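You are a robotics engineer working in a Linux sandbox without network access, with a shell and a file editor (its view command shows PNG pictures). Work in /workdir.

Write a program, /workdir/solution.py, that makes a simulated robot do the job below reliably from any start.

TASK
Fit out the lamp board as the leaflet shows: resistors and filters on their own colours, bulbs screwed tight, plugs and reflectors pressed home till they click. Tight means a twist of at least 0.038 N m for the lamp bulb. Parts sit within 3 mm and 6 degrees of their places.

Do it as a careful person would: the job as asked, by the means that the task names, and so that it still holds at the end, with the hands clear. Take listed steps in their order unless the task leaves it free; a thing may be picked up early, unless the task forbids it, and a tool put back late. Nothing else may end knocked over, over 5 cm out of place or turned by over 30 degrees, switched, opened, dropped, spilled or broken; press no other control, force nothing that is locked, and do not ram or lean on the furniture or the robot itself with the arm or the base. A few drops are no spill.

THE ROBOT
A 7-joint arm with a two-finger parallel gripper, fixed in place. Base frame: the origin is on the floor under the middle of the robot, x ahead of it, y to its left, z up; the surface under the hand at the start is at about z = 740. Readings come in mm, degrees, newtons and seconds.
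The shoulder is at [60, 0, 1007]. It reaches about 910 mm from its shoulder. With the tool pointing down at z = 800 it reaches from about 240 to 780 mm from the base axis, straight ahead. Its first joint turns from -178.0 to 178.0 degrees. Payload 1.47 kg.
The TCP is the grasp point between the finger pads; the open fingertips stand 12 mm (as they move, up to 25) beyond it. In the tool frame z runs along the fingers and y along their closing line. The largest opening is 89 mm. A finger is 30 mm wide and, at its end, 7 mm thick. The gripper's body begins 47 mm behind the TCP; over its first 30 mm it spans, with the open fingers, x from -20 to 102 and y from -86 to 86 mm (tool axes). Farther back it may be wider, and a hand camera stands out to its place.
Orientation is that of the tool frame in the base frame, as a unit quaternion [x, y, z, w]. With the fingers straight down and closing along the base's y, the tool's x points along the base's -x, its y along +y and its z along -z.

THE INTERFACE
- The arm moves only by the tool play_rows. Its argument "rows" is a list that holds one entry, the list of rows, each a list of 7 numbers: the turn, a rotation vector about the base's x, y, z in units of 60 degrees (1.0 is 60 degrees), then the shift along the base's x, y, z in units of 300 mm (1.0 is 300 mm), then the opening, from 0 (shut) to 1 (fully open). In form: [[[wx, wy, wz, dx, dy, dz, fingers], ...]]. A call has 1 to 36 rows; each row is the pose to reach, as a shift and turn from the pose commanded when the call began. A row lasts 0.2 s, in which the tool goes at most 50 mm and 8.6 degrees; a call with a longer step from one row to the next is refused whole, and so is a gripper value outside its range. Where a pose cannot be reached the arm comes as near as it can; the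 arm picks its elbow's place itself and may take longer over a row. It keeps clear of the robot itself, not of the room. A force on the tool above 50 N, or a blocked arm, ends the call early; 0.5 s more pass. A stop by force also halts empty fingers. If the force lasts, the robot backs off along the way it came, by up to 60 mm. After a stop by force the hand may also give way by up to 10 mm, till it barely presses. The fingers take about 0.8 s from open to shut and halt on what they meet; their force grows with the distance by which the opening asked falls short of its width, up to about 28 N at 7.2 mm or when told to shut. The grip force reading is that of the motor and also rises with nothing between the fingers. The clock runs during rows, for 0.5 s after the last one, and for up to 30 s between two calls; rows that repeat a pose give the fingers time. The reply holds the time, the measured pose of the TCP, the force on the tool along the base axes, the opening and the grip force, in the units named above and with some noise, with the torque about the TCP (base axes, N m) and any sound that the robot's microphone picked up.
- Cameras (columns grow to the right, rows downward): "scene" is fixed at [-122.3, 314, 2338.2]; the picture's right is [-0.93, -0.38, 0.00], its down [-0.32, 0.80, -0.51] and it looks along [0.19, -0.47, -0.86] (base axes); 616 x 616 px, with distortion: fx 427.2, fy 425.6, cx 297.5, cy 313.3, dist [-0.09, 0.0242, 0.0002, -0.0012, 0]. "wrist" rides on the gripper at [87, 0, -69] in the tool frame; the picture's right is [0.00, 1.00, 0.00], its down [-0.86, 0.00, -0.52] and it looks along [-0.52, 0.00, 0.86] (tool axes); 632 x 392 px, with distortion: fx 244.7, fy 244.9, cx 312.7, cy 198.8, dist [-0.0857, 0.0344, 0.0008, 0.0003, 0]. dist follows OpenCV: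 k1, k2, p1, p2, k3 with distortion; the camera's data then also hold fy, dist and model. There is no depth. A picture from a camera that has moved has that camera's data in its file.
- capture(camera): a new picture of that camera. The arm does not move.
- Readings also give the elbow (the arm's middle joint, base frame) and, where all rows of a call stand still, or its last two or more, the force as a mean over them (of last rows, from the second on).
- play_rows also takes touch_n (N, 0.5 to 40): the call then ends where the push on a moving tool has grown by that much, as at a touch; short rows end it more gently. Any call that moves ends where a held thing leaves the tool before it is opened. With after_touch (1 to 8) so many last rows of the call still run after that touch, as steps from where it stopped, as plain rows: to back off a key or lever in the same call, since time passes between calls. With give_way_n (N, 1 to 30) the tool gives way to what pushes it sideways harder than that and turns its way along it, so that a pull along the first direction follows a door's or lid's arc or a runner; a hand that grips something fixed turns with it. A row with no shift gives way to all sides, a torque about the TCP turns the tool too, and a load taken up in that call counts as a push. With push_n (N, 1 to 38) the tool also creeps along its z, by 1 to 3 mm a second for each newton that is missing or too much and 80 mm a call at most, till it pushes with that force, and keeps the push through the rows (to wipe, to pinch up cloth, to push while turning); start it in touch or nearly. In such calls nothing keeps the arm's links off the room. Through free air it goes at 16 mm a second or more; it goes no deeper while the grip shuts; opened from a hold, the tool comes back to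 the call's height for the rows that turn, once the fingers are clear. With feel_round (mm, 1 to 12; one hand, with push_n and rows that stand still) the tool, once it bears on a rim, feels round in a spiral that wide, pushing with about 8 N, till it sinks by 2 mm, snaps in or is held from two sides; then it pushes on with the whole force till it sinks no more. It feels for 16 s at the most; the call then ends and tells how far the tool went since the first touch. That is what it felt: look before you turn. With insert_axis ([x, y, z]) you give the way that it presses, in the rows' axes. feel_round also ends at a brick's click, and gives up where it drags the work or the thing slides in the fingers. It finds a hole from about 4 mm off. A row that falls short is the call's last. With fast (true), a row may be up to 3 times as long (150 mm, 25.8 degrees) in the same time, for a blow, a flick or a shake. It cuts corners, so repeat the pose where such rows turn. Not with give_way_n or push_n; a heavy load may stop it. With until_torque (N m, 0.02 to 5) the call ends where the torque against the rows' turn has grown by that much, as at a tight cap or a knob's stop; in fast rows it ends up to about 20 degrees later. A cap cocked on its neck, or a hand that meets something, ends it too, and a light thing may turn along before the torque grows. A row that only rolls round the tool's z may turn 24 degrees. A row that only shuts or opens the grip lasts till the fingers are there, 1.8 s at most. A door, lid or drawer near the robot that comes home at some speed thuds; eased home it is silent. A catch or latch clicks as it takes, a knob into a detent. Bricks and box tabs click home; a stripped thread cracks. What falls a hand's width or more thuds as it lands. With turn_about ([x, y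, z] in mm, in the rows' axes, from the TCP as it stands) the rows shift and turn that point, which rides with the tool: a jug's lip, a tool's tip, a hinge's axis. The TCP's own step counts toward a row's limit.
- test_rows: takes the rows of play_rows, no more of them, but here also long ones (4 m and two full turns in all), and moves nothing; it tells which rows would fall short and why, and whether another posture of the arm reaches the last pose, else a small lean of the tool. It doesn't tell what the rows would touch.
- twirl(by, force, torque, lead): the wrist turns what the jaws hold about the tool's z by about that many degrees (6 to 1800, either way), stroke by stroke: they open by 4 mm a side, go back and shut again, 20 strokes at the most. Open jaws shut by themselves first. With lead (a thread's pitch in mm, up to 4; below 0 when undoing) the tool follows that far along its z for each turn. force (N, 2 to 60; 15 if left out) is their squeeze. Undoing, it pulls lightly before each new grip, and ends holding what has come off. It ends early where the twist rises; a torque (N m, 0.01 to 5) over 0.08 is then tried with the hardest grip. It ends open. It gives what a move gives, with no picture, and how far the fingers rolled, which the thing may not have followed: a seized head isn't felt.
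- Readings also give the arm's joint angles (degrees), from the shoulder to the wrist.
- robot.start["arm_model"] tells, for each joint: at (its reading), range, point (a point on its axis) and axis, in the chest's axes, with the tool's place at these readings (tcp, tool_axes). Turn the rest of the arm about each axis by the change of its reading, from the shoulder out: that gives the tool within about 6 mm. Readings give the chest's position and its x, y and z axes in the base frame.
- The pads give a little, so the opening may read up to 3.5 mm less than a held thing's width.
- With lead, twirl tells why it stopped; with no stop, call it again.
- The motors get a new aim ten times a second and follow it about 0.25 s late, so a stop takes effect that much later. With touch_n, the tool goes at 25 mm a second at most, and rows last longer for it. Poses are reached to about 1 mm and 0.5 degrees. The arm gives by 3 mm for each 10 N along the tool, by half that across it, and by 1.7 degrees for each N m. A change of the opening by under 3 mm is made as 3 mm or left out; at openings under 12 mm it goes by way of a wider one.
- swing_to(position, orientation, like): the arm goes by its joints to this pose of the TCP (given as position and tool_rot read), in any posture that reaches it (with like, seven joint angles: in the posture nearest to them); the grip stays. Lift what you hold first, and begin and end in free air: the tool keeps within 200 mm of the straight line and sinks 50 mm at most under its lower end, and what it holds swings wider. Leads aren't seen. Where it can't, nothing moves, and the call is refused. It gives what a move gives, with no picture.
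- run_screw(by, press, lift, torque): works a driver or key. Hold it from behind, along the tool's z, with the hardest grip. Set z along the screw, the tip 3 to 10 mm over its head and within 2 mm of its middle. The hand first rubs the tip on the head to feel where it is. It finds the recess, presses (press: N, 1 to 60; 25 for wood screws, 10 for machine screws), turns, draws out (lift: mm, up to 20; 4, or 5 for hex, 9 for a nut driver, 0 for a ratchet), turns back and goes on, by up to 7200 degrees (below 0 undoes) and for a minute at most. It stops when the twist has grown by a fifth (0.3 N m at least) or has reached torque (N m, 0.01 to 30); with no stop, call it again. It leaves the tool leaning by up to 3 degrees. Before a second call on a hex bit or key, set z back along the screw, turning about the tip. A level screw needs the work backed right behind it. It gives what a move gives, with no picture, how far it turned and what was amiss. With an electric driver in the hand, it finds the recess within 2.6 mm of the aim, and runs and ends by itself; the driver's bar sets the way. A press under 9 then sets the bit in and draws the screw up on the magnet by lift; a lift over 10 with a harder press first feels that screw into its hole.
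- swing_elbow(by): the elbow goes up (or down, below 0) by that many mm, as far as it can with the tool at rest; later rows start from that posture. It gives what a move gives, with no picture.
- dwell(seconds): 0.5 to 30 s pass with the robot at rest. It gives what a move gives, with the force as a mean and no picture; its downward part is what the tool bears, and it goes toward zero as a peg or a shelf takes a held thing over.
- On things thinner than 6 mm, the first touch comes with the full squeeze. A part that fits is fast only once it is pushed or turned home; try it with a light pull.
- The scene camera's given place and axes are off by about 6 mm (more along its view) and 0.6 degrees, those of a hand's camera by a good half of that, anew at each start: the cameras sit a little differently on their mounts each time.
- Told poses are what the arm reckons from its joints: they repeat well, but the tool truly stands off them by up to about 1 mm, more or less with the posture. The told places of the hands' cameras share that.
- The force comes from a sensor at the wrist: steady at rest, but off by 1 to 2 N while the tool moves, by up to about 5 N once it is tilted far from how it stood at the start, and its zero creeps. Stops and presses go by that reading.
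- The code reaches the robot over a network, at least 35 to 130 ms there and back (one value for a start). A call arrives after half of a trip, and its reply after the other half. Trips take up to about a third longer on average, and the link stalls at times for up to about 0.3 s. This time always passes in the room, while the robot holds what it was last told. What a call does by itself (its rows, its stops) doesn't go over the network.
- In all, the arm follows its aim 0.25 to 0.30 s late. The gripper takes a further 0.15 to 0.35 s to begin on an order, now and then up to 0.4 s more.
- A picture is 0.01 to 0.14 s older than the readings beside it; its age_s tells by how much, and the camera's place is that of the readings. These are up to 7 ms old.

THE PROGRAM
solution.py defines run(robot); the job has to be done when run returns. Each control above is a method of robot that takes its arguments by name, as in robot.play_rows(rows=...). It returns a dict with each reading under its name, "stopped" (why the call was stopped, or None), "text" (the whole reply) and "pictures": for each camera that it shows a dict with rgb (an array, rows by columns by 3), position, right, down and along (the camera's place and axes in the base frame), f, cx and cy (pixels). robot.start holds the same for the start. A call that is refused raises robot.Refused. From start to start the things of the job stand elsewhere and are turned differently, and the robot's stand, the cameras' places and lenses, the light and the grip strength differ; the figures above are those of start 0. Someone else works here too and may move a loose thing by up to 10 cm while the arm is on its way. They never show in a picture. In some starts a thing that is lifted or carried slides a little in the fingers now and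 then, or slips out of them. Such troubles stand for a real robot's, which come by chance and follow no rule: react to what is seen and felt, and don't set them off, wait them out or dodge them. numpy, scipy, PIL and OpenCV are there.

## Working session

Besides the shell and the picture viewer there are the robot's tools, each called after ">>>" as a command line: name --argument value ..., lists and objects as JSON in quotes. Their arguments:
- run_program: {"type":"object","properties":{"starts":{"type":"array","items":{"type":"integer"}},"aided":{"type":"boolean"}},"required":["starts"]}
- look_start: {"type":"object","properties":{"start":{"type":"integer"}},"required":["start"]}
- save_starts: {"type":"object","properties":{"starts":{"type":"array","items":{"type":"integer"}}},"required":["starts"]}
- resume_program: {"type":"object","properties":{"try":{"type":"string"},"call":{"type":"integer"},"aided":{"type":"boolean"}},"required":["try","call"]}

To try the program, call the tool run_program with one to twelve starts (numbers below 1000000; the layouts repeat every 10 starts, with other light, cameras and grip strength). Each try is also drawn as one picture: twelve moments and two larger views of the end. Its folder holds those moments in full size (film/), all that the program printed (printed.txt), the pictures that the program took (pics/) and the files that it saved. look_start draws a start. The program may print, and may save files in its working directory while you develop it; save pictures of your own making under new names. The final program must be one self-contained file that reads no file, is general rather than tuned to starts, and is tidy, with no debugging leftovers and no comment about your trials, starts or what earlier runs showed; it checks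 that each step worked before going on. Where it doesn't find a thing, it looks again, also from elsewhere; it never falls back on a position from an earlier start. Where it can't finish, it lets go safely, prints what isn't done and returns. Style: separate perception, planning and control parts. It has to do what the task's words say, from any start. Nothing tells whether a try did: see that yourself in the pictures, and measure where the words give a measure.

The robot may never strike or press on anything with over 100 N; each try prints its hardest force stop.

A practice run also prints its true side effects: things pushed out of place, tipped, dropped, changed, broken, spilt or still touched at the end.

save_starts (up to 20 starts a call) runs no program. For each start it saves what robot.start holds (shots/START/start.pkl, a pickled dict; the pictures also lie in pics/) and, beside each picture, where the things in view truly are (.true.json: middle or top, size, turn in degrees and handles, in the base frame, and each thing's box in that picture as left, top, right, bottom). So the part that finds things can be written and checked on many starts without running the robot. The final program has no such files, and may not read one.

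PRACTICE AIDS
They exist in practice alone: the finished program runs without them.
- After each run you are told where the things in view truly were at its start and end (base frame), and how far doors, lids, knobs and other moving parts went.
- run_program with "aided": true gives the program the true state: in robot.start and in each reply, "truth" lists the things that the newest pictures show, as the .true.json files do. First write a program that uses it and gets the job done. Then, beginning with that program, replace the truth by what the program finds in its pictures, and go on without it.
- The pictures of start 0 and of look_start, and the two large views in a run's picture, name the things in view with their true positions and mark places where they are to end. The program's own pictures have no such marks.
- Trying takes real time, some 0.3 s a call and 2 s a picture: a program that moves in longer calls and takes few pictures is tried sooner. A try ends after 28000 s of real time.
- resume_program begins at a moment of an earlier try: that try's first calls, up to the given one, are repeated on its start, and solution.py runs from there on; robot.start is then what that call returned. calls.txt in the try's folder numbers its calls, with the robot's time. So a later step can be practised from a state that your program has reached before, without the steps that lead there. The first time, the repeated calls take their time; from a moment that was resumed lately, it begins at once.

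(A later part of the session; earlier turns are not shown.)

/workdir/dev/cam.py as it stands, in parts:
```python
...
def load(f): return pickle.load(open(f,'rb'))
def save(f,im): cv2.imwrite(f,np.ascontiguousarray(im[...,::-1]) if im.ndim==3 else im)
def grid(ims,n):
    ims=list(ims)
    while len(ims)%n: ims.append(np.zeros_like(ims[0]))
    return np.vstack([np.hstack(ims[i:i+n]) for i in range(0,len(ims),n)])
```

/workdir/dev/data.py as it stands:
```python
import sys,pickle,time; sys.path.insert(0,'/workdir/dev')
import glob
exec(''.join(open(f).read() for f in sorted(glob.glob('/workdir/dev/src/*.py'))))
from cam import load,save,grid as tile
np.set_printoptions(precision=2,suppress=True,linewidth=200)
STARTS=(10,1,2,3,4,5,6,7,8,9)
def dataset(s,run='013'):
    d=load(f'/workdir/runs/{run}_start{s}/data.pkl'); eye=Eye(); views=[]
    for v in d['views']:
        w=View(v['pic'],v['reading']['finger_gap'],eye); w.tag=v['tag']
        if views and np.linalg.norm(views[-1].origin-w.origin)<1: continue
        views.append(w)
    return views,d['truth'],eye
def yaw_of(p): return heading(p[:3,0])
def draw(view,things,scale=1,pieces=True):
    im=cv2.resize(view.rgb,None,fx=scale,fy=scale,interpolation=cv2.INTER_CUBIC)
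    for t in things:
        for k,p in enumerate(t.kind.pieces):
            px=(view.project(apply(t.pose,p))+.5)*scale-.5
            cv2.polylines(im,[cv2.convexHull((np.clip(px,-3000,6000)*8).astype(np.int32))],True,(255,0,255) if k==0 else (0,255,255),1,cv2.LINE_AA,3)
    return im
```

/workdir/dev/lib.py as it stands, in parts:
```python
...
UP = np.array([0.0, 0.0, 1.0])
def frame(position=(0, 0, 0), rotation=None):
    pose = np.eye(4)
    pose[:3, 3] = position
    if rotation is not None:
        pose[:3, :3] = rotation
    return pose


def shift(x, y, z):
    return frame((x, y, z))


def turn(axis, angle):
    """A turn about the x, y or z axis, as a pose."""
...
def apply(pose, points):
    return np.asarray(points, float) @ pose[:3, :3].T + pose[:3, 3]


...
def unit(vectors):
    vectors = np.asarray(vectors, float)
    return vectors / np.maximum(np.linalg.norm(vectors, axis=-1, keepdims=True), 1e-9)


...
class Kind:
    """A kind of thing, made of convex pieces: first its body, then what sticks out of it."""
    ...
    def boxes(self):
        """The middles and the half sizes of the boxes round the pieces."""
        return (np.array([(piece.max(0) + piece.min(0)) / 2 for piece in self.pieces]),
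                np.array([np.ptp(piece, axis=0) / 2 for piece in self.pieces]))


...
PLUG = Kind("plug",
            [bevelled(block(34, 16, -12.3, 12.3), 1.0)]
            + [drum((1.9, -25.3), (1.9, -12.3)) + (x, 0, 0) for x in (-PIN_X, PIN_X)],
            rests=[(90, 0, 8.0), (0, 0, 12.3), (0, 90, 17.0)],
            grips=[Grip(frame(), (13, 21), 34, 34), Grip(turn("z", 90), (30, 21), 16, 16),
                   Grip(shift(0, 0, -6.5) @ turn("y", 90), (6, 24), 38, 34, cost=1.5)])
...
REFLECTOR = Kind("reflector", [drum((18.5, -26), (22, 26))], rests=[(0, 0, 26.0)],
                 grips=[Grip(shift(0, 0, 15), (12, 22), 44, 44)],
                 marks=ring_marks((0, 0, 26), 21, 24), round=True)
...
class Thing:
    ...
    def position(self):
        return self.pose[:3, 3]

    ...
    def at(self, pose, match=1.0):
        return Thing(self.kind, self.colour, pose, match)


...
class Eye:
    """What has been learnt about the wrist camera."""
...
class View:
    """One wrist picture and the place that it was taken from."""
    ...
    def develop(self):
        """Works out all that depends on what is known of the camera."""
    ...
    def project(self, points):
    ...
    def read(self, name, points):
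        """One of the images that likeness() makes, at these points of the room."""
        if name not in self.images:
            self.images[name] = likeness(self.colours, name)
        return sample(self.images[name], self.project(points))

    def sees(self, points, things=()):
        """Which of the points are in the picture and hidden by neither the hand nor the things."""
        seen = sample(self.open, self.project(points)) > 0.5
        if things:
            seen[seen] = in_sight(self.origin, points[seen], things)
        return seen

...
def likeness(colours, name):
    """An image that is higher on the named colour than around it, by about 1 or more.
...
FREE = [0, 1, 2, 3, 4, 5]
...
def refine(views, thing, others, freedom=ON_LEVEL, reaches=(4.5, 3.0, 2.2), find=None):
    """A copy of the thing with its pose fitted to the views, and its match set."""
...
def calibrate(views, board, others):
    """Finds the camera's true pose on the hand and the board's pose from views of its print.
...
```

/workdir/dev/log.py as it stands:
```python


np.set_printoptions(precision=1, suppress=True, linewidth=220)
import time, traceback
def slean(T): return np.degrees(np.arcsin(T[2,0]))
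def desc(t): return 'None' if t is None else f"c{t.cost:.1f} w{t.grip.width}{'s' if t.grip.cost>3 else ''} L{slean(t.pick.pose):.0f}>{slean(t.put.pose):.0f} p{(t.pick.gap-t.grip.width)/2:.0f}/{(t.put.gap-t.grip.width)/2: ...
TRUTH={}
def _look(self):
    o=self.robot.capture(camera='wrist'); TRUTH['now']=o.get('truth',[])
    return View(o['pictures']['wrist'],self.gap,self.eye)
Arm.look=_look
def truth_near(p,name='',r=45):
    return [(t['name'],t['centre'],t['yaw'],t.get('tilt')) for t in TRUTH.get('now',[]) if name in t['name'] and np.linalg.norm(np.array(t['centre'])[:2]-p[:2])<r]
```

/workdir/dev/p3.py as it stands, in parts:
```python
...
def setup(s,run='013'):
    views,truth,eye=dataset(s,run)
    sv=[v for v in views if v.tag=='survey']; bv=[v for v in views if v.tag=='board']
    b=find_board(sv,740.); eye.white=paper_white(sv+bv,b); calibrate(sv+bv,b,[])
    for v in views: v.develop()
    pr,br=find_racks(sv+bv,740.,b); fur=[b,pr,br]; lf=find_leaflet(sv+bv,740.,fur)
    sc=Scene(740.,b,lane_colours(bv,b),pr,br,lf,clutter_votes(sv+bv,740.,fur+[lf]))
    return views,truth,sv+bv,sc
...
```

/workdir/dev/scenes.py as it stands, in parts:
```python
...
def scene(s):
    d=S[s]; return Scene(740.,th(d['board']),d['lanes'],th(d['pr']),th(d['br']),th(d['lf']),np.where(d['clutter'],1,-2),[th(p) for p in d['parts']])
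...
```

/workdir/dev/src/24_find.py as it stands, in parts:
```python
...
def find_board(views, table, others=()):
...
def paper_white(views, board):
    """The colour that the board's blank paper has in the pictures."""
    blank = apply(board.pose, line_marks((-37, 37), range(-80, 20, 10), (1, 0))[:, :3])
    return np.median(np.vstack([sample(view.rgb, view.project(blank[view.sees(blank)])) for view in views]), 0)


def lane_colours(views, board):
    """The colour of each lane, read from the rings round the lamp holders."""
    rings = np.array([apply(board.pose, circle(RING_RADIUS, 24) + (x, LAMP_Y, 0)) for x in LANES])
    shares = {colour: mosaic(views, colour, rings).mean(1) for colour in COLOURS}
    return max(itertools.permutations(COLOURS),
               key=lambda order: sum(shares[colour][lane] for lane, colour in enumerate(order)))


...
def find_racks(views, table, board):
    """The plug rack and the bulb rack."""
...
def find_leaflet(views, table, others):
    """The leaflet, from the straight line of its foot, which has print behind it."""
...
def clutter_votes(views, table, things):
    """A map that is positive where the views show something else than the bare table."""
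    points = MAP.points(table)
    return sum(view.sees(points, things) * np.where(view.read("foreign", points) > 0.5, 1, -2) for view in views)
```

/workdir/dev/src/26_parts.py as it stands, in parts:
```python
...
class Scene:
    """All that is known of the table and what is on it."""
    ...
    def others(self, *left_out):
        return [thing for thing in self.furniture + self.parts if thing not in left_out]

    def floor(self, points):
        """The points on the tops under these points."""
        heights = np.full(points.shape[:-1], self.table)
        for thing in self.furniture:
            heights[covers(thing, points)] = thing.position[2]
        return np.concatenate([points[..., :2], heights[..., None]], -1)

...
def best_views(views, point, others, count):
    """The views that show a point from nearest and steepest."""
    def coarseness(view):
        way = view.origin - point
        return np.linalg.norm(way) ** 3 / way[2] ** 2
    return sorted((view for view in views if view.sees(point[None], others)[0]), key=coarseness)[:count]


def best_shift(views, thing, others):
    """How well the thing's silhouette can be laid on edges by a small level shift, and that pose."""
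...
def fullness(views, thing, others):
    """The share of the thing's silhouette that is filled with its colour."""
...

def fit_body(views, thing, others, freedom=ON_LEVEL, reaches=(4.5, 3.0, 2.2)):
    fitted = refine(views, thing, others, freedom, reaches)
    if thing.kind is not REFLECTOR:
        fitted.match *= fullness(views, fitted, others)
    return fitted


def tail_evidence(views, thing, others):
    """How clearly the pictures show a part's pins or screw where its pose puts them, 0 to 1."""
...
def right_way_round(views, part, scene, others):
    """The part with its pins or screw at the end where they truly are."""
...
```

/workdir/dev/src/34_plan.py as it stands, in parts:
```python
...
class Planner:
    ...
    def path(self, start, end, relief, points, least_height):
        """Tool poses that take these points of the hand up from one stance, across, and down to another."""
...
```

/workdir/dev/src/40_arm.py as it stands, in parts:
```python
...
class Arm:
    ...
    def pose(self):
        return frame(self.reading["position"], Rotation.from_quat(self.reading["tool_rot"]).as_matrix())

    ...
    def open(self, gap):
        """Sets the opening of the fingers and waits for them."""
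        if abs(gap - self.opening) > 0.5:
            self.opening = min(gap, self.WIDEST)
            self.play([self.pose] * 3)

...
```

```bash
cd /workdir
for s in 2 3 5; do echo "== $s"; grep -v -E "^     \[|push|^  File|^    " runs/014_start$s/printed.txt | head -16 | cut -c1-420; done
```

```text
== 2
table 740.0 15 corr [-0.5 -1.  -1.8] board [575.7  43.7 772. ] -84.54124838999046 [('lamp board', [575.0, 44.0, 762.0], -85.0, 0)] 52.5
ex white bulb [497.3 438.  748. ] 90 0.75 [('lamp bulb', [492.0, 438.0, 748.0], -172.0, 90)]
direct None
lay c2.8 w38 L-5>-5 p6/6 to[385. 180. 748.]
gap 38.5
ex white bulb [375.7 176.6 748. ] 90 0.81 [('lamp bulb', [377.0, 173.0, 748.0], -161.0, 90)]
direct c4.2 w16 L-35>55 p6/6 to[631.  49. 803.]
gap 15.7 hold [ 6.1  0.  22.8] [ 6.4  0.  23.4]
hover board [-0.4  0.8  0. ] 0.9 held [631.1  49.2 815.3] [('lamp bulb', [631.0, 50.0, 816.0], -151.0, 0)] [ -16.8   45.3    1.7   85.1   49.4   81.  -133.5]
(0, 0):0.2,-0.1,z-5.4 (-3, 0):-2.0,0.5,z-2.3 (-2, 0):-0.8,-0.2,z-4.3 (-1, 0):-1.0,0.4,z0.1 (1, 0):0.3,1.3,z-1.0 (2, 0):1.8,1.4,z0.1 (3, 0):2.9,0.8,z1.0 (0, -3):-0.3,-3.0,z0.7 (0, -2):0.4,-1.4,z0.7 (0, -1):-0.6,-0.8,z0.8 (0, 1):0.0,3.2,z-2.0 (0, 2):0.3,2.9,z-3.4 (0, 3):0.6,3.7,z-0.8 (0, 0):0.2,1.2,z-3.6
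after [-0.6 -0.5  0. ] [('lamp bulb', [633.0, 88.0, 780.0], -71.0, 90)]
ex black plug [ 535.3 -308.4  748. ] 90 0.76 [('link plug', [529.0, -310.0, 748.0], -170.0, 90)]
direct None
lay c6.9 w38 L-5>-5 p2/6 to[ 385. -180.  748.]
gap 38.1
ex black plug [ 385.5 -181.1  748. ] 90 0.86 [('link plug', [388.0, -174.0, 748.0], 71.0, 90)]
== 3
table 740.1999999999999 15 corr [ 4.  -4.   1.6] board [604.3   8.  772.2] -87.26548162825387 [('lamp board', [604.0, 7.0, 762.0], -87.0, 0)] 53.1
ex white bulb [491.3 329.4 748.2] 90 0.77 [('lamp bulb', [488.0, 324.0, 748.0], -128.0, 90)]
direct None
lay c6.2 w35s L0>0 p4/6 to[385. 180. 748.]
gap 15.2
ex white bulb [384.1 172.6 748.2] 90 0.83 [('lamp bulb', [381.0, 166.0, 748.0], 145.0, 90)]
direct c4.3 w16 L-35>55 p6/6 to[660.  11. 803.]
gap 15.2 hold [ 6.  0. 23.] [ 6.4  0.  23.4]
hover board [-0.6  0.9  0. ] 0.88 held [660.4  10.8 815.7] [('lamp bulb', [660.0, 11.0, 814.0], -104.0, 1)] [ -16.8   50.9   -3.1   75.2   52.1   85.4 -131.8]
(0, 0):0.7,0.2,z-0.7 (-3, 0):-2.3,0.5,z1.2 (-2, 0):-1.3,-0.0,z0.1 (-1, 0):0.5,0.4,z-1.8 (1, 0):1.3,0.5,z-2.6 (2, 0):1.3,-0.1,z-2.8 (3, 0):2.7,-0.3,z-2.6 (0, -3):1.4,-2.7,z0.8 (0, -2):0.6,-1.6,z1.2 (0, -1):1.7,-1.0,z0.3 (0, 1):0.8,0.1,z0.5 (0, 2):0.4,1.6,z1.7 (0, 3):-0.1,3.1,z2.0 (0, 0):-0.7,0.0,z2.2
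after [-1.3 -1.   0. ] []
ex black plug [ 487.5 -218.1  756.1] 91 0.56 [('link plug', [488.0, -226.0, 748.0], -87.0, 90)]
direct None
lay c4.3 w38 L-45>-2 p6/6 to[ 385. -180.  748.]
Traceback (most recent call last):
<run_path>.Trouble: the fingers did not get the black plug
== 5
table 740.4 15 corr [-0.2  1.9  0.2] board [641.2 -99.6 772.4] 87.91893346506612 [('lamp board', [642.0, -99.0, 762.0], 88.0, 0)] 54.9
ex white bulb [487.4 262.5 748.4] 90 0.86 [('lamp bulb', [492.0, 267.0, 748.0], 48.0, 90)]
direct None
lay c2.6 w38 L-5>-5 p6/6 to[385.  60. 748.]
gap 38.5
ex white bulb [393.5  62.8 748.4] 90 0.9 [('lamp bulb', [393.0, 68.0, 748.0], 21.0, 90)]
direct c4.2 w16 L-35>55 p6/6 to[585. -98. 804.]
gap 15.5 hold [ 6.1 -0.  22.7] [ 6.4 -0.  23.4]
hover board [ 0.3 -1.1  0. ] 0.88 held [585.7 -98.1 815.3] [('lamp bulb', [586.0, -98.0, 815.0], 22.0, 1)] [ 62.   56.1 -61.5 109.2  -8.4  50.6 107.5]
(0, 0):0.7,-0.4,z-3.3 (-3, 0):-2.3,0.3,z0.1 (-2, 0):-0.7,0.4,z-1.3 (-1, 0):-1.0,0.4,z-2.8 (1, 0):0.9,0.1,z-0.7 (2, 0):0.7,0.4,z-1.3 (3, 0):1.8,0.1,z-0.4 (0, -3):-0.0,-3.7,z2.2 (0, -2):-0.4,-2.0,z0.8 (0, -1):-0.2,-0.4,z-0.5 (0, 1):0.2,1.2,z-2.8 (0, 2):0.5,1.5,z-2.6 (0, 3):0.7,2.8,z-2.0 (0, 0):-0.7,0.2,z2.0
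after [-4.3 -0.1  0. ] []
ex black plug [ 484.8 -272.6  748.4] 90 0.62 [('link plug', [487.0, -279.0, 748.0], -79.0, 90)]
direct None
lay c4.0 w38 L-5>-5 p4/6 to[ 385. -180.  748.]
gap 38.1
ex black plug [ 383.  -180.6  748.4] 90 0.87 [('link plug', [386.0, -173.0, 748.0], 71.0, 90)]
```

```bash
cd /workdir; for s in 2 5; do echo "== $s"; grep -A9 -E "^direct c5" runs/014_start$s/printed.txt | head -11 | cut -c1-420; done; ls runs/014_start3/pics | wc -l; ls runs/014_start3/pics | tail -12 | tr '\n' ' '; python - <<'E'
import sys; sys.path.insert(0,'dev')
from cam import *
import glob
ims=[]
for s,idx in ((2,[14,15,16,17]),(3,[17,18,19,20]),(5,[14,15,16,17])):
    fs=sorted(glob.glob(f'runs/014_start{s}/pics/*wrist.png'))
    print(len(fs))
    ims+=[cv2.resize(cv2.imread(fs[i+1])[...,::-1],None,fx=.75,fy=.75,interpolation=cv2.INTER_AREA) for i in idx]
save('dev/a.png',grid(ims,4))
E
```

```text
== 2
direct c5.5 w34 L65>-25 p6/6 to[558.  43. 784.]
gap 33.9 hold [-6.9 -0.  24.7] [-7.8 -0.  24.9]
hover board [-0.8 -2.4  0. ] 0.78 held [557.7  42.3 802.4] [('lamp board', [575.0, 44.0, 762.0], -85.0, 0), ('link plug', [558.0, 41.0, 801.0], 95.0, 2)] [ 29.7  20.9 -14.8 116.5 -25.3  51.  -61.7]
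(6, 0):5.2,-0.1,z1.6 (0, 0):0.1,-0.5,z-0.3 (-3, 0):-3.1,0.0,z1.5 (-2, 0):-0.8,-0.7,z-0.6 (-1, 0):-1.9,0.0,z1.1 (1, 0):0.1,-0.3,z-0.4 (2, 0):1.8,-0.3,z1.4 (3, 0):2.9,0.3,z1.3 (0, -3):-0.3,-1.7,z-1.1 (0, -2):-0.5,-2.7,z1.4 (0, -1):-0.1,-1.1,z-1.1 (0, 1):0.2,1.7,z1.6 (0, 2):0.4,2.0,z1.4 (0, 3):-0.1,3.1,z1.6 (0, 0):-0.4,-0.6,z-0.8
in -0.5898731158661121
  push [-0.5 -0.2 -1. ] [-0.8  0.1  1.4] None
  push [-0.7 -0.  -3.4] [-1.2  0.8 -0.1] None
  push [-0.6  0.1 -3.9] [-2.8  0.5  0.9] None
  push [-0.8 -0.2 -4.9] [-2.8  1.6  1.3] None
  push [-0.7 -0.3 -7.1] [-2.8  1.5  1.1] None
== 5
direct c5.5 w34 L65>-25 p6/6 to[ 654. -101.  785.]
gap 34.0 hold [-6.9  0.  23.9] [-7.8  0.  24.9]
hover board [ 0.2 -0.2  0. ] 0.78 held [ 654.8 -100.5  803.2] [('lamp board', [637.0, -99.0, 762.0], 88.0, 0), ('link plug', [654.0, -101.0, 801.0], 88.0, 0)] [ 29.8  41.1 -37.5  95.1  -1.3  50.9 -87.2]
(6, 0):6.1,-0.5,z1.8 (0, 0):0.8,-0.7,z-2.5 (-3, 0):-2.5,0.9,z1.7 (-2, 0):-2.2,-0.7,z1.9 (-1, 0):-0.8,-0.2,z1.9 (1, 0):1.1,-0.6,z-4.9 (2, 0):1.3,-0.6,z0.5 (3, 0):3.3,-0.0,z2.0 (0, -3):-0.0,-3.0,z1.8 (0, -2):0.9,-1.6,z-0.6 (0, -1):0.0,-1.1,z0.3 (0, 1):-0.4,1.0,z1.7 (0, 2):0.2,1.3,z1.6 (0, 3):0.4,2.3,z2.0 (0, 0):0.5,-0.5,z-9.6
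in -5.695502792137063
  push [ 0.2  0.5 -5.9] [1.2 0.1 0.9] None
  push [ 0.4  0.4 -7.9] [-0.1 -0.   0.3] None
  push [ 0.3  0.4 -8.4] [1.3 0.1 0.8] None
  push [ 0.3  0.6 -9.8] [1.6 0.3 1. ] None
  push [  0.4   0.5 -10.9] [1.7 0.2 1.5] None
58
188_wrist.json 188_wrist.png 190_wrist.json 190_wrist.png 201_wrist.json 201_wrist.png 287_wrist.json 287_wrist.png 305_wrist.json 305_wrist.png 307_wrist.json 307_wrist.png 34
28
34
```

View /workdir/dev/a.png

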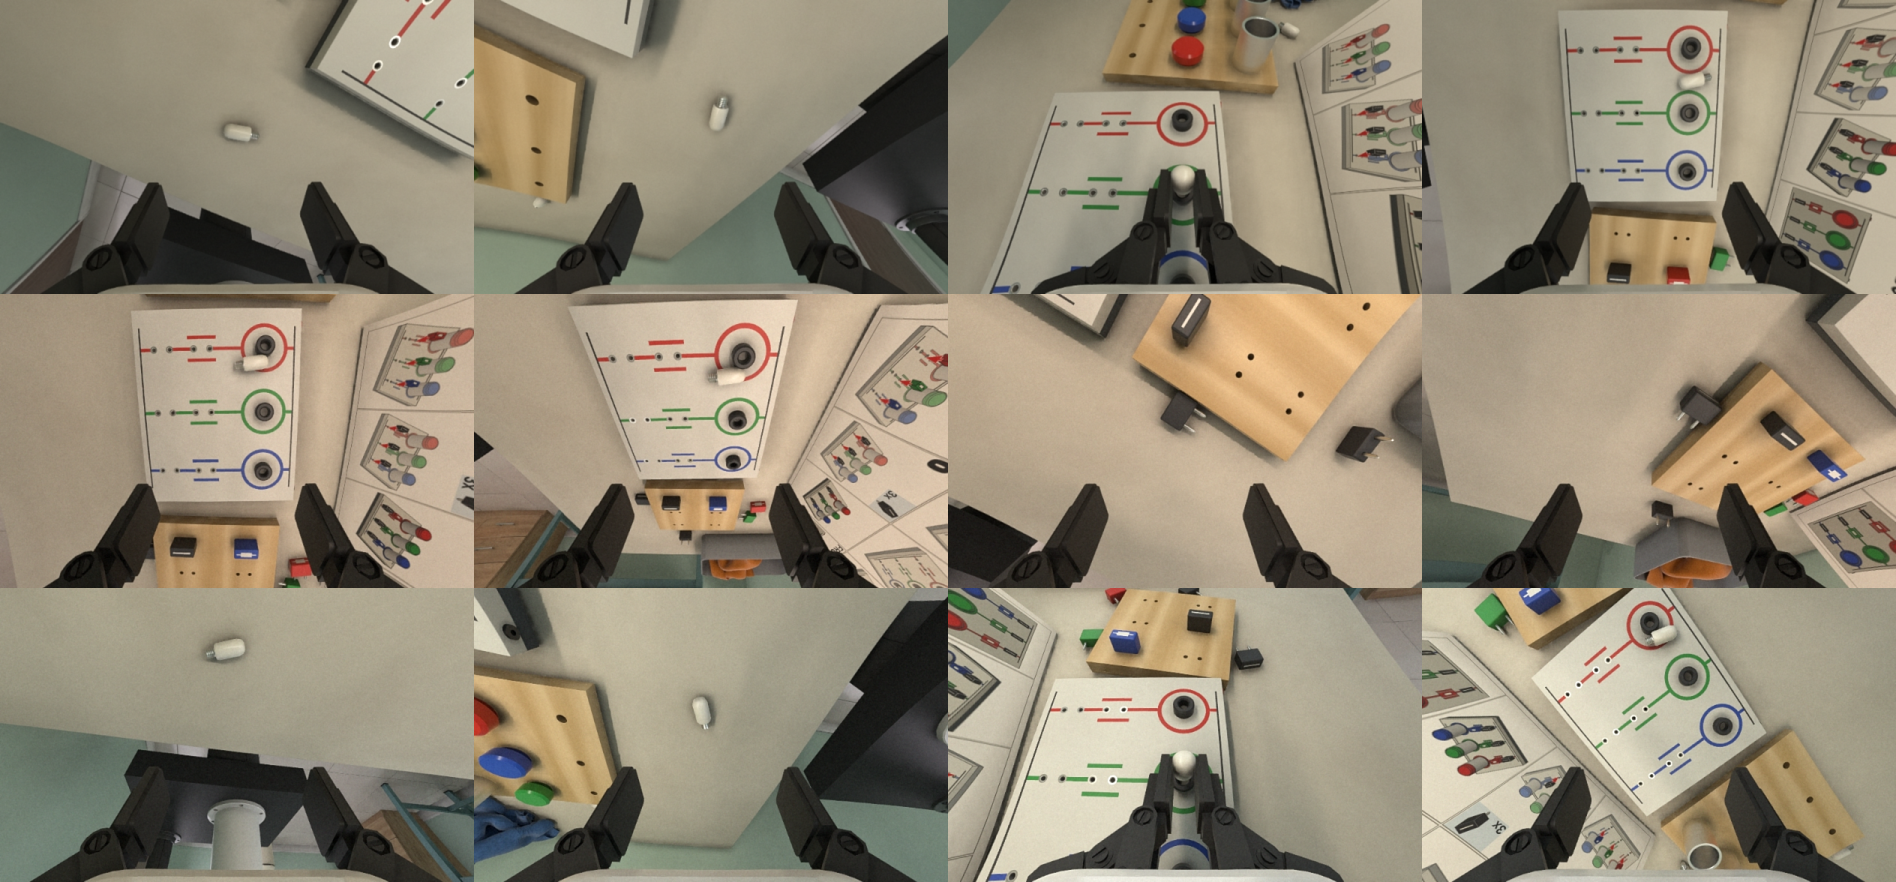

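```bash
cd /workdir
cd dev; cat > rv.py <<'E'
from data import *
import json,glob
def run_views(run,gaps=None):
    eye=Eye(); out=[]
    for f in sorted(glob.glob(f'/workdir/runs/{run}/pics/*wrist.png'))[1:]:
        j=json.load(open(f[:-3]+'json')); j['rgb']=np.ascontiguousarray(cv2.imread(f)[...,::-1]); v=View(j,89,eye); v.name=f.split('/')[-1][:3]; out.append(v)
    return out,eye
def run_scene(views,eye,table=740.):
    vs=views[:10]; b=find_board(vs,table); eye.white=paper_white(vs,b); calibrate(vs,b,[])
    for v in views: v.develop()
    pr,br=find_racks(vs,table,b); fur=[b,pr,br]; lf=find_leaflet(vs,table,fur)
    return Scene(table,b,lane_colours(vs,b),pr,br,lf,clutter_votes(vs,table,fur+[lf]))
def crop(v,fs,k=4,n=260): return cv2.getRectSubPix(draw(v,fs,k),(n,n),tuple(map(float,v.project(fs[0].position)*k+1)))
E
cat > r1.py <<'E'
from rv import *
views,eye=run_views('014_start3'); sc=run_scene(views,eye,740.2); vs=views[19:21]
spot=np.array([488,-220,740.]); ims=[]
for rx,ry,h in PLUG.rests:
    rest=turn('x',rx)@turn('y',ry)
    b=max((best_shift(vs,Thing(PLUG,'black',shift(*spot+h*UP)@turn('z',y)@rest),sc.furniture) for y in range(0,180,15)),key=lambda a:a[0])
    f=fit_body(vs,Thing(PLUG,'black',b[1]),sc.furniture); f=right_way_round(vs,f,sc,sc.furniture); print(rx,ry,b[0],f.match,fullness(vs,f,sc.furniture),tail_evidence(vs,f,sc.furniture),f.position); ims+=[crop(v,[f]) for v in vs]
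for v in vs:
    l=np.clip(likeness(v.colours,'black')*180,0,255).astype(np.uint8); v.rgb0=v.rgb
    v.rgb=np.dstack([l]*3); ims.append(crop(v,[Thing(Kind('x',[]),'',f.pose)]))
    v.rgb=np.clip(v.rgb0*2.5,0,255).astype(np.uint8); ims.append(crop(v,[Thing(Kind('x',[]),'',f.pose)]))
save('a.png',tile(ims,5))
E
python r1.py
```

```text
90 0 0.4220176003196023 0.4440229078382379 0.7275639176368713 0.7857142857142857 [ 487.71 -218.    748.  ]
0 0 0.3511692827398127 0.2632847868734187 0.6171042323112488 0.0 [ 487.62 -221.45  752.3 ]
0 90 0.32366181142402417 0.2717467583040179 0.67996746301651 0.6626493013822116 [ 480.68 -219.32  757.  ]
```

View /workdir/dev/a.png

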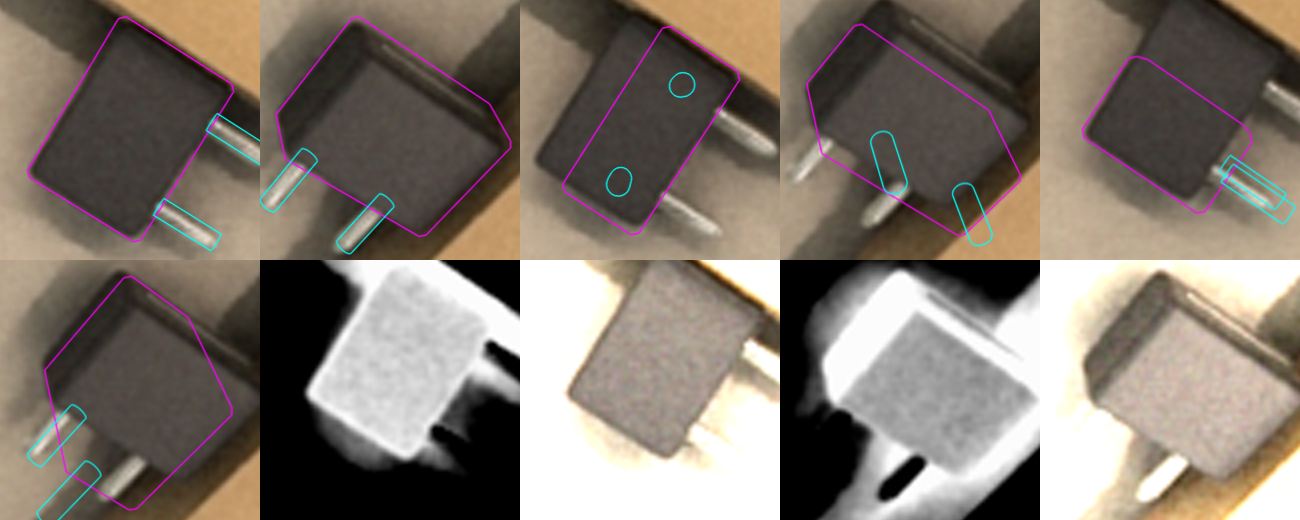

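```bash
cd /workdir/dev; python - <<'E'
p='src/26_parts.py'; s=open(p).read()
s=s.replace('''def fit_body(''','''def plainness(views, plug, others):
    """The share of a plug's faces that shows one even shade of its colour, and the mark on its top."""
    total, count = 0.0, 1.0
    for view, axis, side in itertools.product(views, range(3), (-1, 1)):
        spans = [[side * half] if k == axis else np.linspace(2.6 - half, half - 2.6, 5)
                 for k, half in enumerate(PLUG.boxes[1][0])]
        face = np.array(list(itertools.product(*spans)))
        points = apply(plug.pose, face)
        facing = side * unit(view.origin - points[12]) @ plug.pose[:3, axis]
        shown = view.sees(points, others) & ((axis != 2) | (np.abs(face[:, 1]) > 5))
        if facing < 0.2 or shown.sum() < 4:
            continue
        colours = view.read("colours", points[shown])
        shade = np.median(colours, axis=0)
        even = np.exp(-(np.linalg.norm(colours - shade, axis=1) / (0.05 + 0.16 * shade.max())) ** 2)
        scores = even * np.clip(view.read(plug.colour, points[shown]) / 0.3, 0, 1)
        total, count = total + facing * scores.sum(), count + facing * len(scores)
        if axis == 2 and side > 0 and facing > 0.4:
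            mark = points[[7, 12, 17]]
            bright = view.read("colours", mark[view.sees(mark, others)]).min(1) - shade.min()
            total, count = total + 3 * facing * np.clip(bright / 0.1, 0, 1).sum(), count + 3 * facing * len(bright)
    return total / count


def fit_body(''')
s=s.replace('''    if thing.kind is not REFLECTOR:
        fitted.match *= fullness(views, fitted, others)
    return fitted
''','''    if thing.kind is PLUG:
        ends = [fitted.at(fitted.pose @ turn("x", half_turn)) for half_turn in (0, 180)]
        fitted.match *= max(plainness(views, end, others) for end in ends)
    elif thing.kind is not REFLECTOR:
        fitted.match *= fullness(views, fitted, others)
    return fitted
''')
open(p,'w').write(s)
E
cat > r2.py <<'E'
from p3 import *
import scenes
def cands(views,colour,spot,sc,others):
    spot=sc.floor(spot); out=[]
    def best_of(rx,ry,h=None):
        rest=turn('x',rx)@turn('y',ry); h=h or -apply(rest,PLUG.corners)[:,2].min()
        return Thing(PLUG,colour,max((best_shift(views,Thing(PLUG,colour,shift(*spot+h*UP)@turn('z',y)@rest),others) for y in range(0,180 if rx%90==0 else 360,15)),key=lambda a:a[0])[1])
    fs=[refine(views,best_of(*r),others) for r in PLUG.rests]
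    fs+=[refine(views,f,others,FREE,(6,5,4,3,3,2.2)) for f in fs+[best_of(t,0) for t in (35,60,120,145)]]
    for i,f in enumerate(fs):
        for e in (0,180):
            g=f.at(f.pose@turn('x',e),f.match); g.k=i; g.pl=plainness(views,g,others); g.te=tail_evidence(views,g,others); out.append(g)
    return out
R=[]
for s in STARTS:
    views,truth,vs,sc=setup(s); sc.parts=scenes.scene(s).parts
    for f in sc.parts:
        if f.kind is not PLUG: continue
        cv=[v for v in views if v.tag[0]=='part' and np.linalg.norm(f.position[:2]-v.tag[2][:2])<14]
        tr=min((t for t in truth if 'plug'==t['name'][-4:]),key=lambda t:np.linalg.norm(f.position[:2]-t['centre'][:2]))
        cs=cands(cv,f.colour,f.position,sc,sc.others(f))
        R.append((s,str(f),tr['tilt'],[(g.k,g.match,g.pl,g.te,np.linalg.norm(apply(g.pose,(0,0,-6.5))-tr['centre']),g.tilt) for g in cs]))
pickle.dump(R,open('r2.pkl','wb'))
E
cat > r3.py <<'E'
import pickle,numpy as np
R=pickle.load(open('r2.pkl','rb'))
for name,sc in (('m*pl',lambda c:c[1]*c[2]),('m*pl2',lambda c:c[1]*c[2]**2),('m*pl+te',lambda c:c[1]*c[2]+.3*c[3]),('m*pl2+te',lambda c:c[1]*c[2]**2+.3*c[3])):
    M=[]
    for s,n,t,cs in R:
        ok=lambda c:c[4]<4 and abs(c[5]-t)<15
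        g=max([sc(c) for c in cs if ok(c)],default=0); b=max(sc(c) for c in cs if c[4]>5.5 or abs(c[5]-t)>25); M.append((round(g-b,2),round(g,2),s,n[:3],t))
    print(name,sorted(M)[:7])
for s,n,t,cs in R:
    if 20<t<70: print(np.round(sorted(cs,key=lambda c:-c[1]*c[2])[:8],2))
print(np.sort([max(c[2] for c in cs if c[4]<5) for s,n,t,cs in R if min(c[4] for c in cs)<5])[:10].round(2))
E
export OMP_NUM_THREADS=1 OPENBLAS_NUM_THREADS=1; time python r2.py; python r3.py
```

```text
m*pl [(np.float64(-0.45), 0, 9, 'bla', 43), (np.float64(-0.03), np.float64(0.5), 9, 'gre', 90), (np.float64(-0.01), np.float64(0.55), 2, 'bla', 90), (np.float64(-0.01), np.float64(0.6), 7, 'blu', 90), (np.float64(-0.01), np.float64(0.62), 2, 'blu', 90), (np.float64(-0.01), np.float64(0.67), 5, 'gre', 90), (np.float64(0.0), np.float64(0.43), 4, 'bla', 90)]
m*pl2 [(np.float64(-0.34), 0, 9, 'bla', 43), (np.float64(-0.04), np.float64(0.34), 9, 'gre', 90), (np.float64(-0.01), np.float64(0.53), 5, 'gre', 90), (np.float64(0.0), np.float64(0.34), 4, 'bla', 90), (np.float64(-0.0), np.float64(0.43), 1, 'bla', 90), (np.float64(0.0), np.float64(0.43), 1, 'bla', 90), (np.float64(-0.0), np.float64(0.43), 2, 'bla', 90)]
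m*pl+te [(np.float64(-0.47), 0, 9, 'bla', 43), (np.float64(0.04), np.float64(0.79), 2, 'red', 0), (np.float64(0.05), np.float64(0.7), 6, 'gre', 0), (np.float64(0.06), np.float64(0.71), 6, 'bla', 0), (np.float64(0.06), np.float64(0.73), 5, 'blu', 0), (np.float64(0.06), np.float64(0.73), 10, 'bla', 0), (np.float64(0.06), np.float64(0.76), 2, 'bla', 0)]
m*pl2+te [(np.float64(-0.35), 0, 9, 'bla', 43), (np.float64(0.06), np.float64(0.77), 10, 'red', 90), (np.float64(0.08), np.float64(0.65), 8, 'bla', 90), (np.float64(0.08), np.float64(0.7), 2, 'red', 0), (np.float64(0.09), np.float64(0.6), 6, 'gre', 0), (np.float64(0.09), np.float64(0.67), 6, 'bla', 0), (np.float64(0.1), np.float64(0.49), 8, 'blu', 0)]
[[9.0000e+00 6.6000e-01 6.9000e-01 5.0000e-02 1.2190e+01 1.2782e+02]
 [6.0000e+00 6.6000e-01 6.9000e-01 6.0000e-02 1.2220e+01 1.2742e+02]
 [8.0000e+00 5.9000e-01 7.6000e-01 0.0000e+00 7.9200e+00 7.3840e+01]
 [7.0000e+00 5.9000e-01 7.6000e-01 0.0000e+00 7.9600e+00 7.4440e+01]
 [8.0000e+00 5.9000e-01 7.5000e-01 8.0000e-02 1.0100e+01 1.0616e+02]
 [7.0000e+00 5.9000e-01 7.5000e-01 7.0000e-02 1.0070e+01 1.0556e+02]
 [4.0000e+00 6.0000e-01 6.8000e-01 0.0000e+00 1.3780e+01 1.7321e+02]
 [6.0000e+00 6.6000e-01 6.0000e-01 9.0000e-02 5.6200e+00 5.2580e+01]]
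[0.5  0.7  0.73 0.74 0.74 0.75 0.75 0.78 0.78 0.79]
real	1m6.246s
user	1m6.055s
sys	0m0.508s
```

```bash
cd /workdir/dev; cat > r4.py <<'E'
from p3 import *
import scenes, rv
views,truth,vs,sc=setup(9); sc.parts=scenes.scene(9).parts
f=[p for p in sc.parts if p.kind is PLUG and abs(p.position[1]+149)<12][0]
tr=min((t for t in truth if 'plug'==t['name'][-4:]),key=lambda t:np.linalg.norm(f.position[:2]-t['centre'][:2])); print(tr)
cv=[v for v in views if v.tag[0]=='part' and np.linalg.norm(f.position[:2]-v.tag[2][:2])<14]
cv+=best_views(vs,f.position,sc.others(f),2)
ims=[]
for v in cv: v.rgb=np.clip(v.rgb*1.6,0,255).astype(np.uint8)
for yaw in (0,180):
    P=frame(tr['centre'])@turn('z',yaw+3)@turn('x',43)@shift(0,0,6.5); g=refine(cv[:2],f.at(P),sc.others(f),FREE,(3,3,2.2))
    print(P[:3,3],g.position,g.tilt,g.match,plainness(cv[:2],g,sc.others(f)),tail_evidence(cv[:2],g,sc.others(f)))
    ims+=[rv.crop(v,[f.at(P)],5,360) for v in cv]
save('a.png',tile(ims,4))
E
python r4.py
```

```text
{'name': 'link plug', 'centre': [539.0, -143.0, 754.0], 'size': [16.0, 34.0, 38.0], 'yaw': 94.0, 'tilt': 43, 'foot_top_z': [735.0, 774.0]}
[ 539.23 -147.43  758.75] [ 539.38 -143.41  761.04] 53.05098098979422 0.6567743309460222 0.597606888878186 0.08139537274837494
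[ 538.77 -138.57  758.75] [ 539.5  -143.01  759.43] 58.446443477616754 0.48881044012799185 0.7530875717108868 0.0
```

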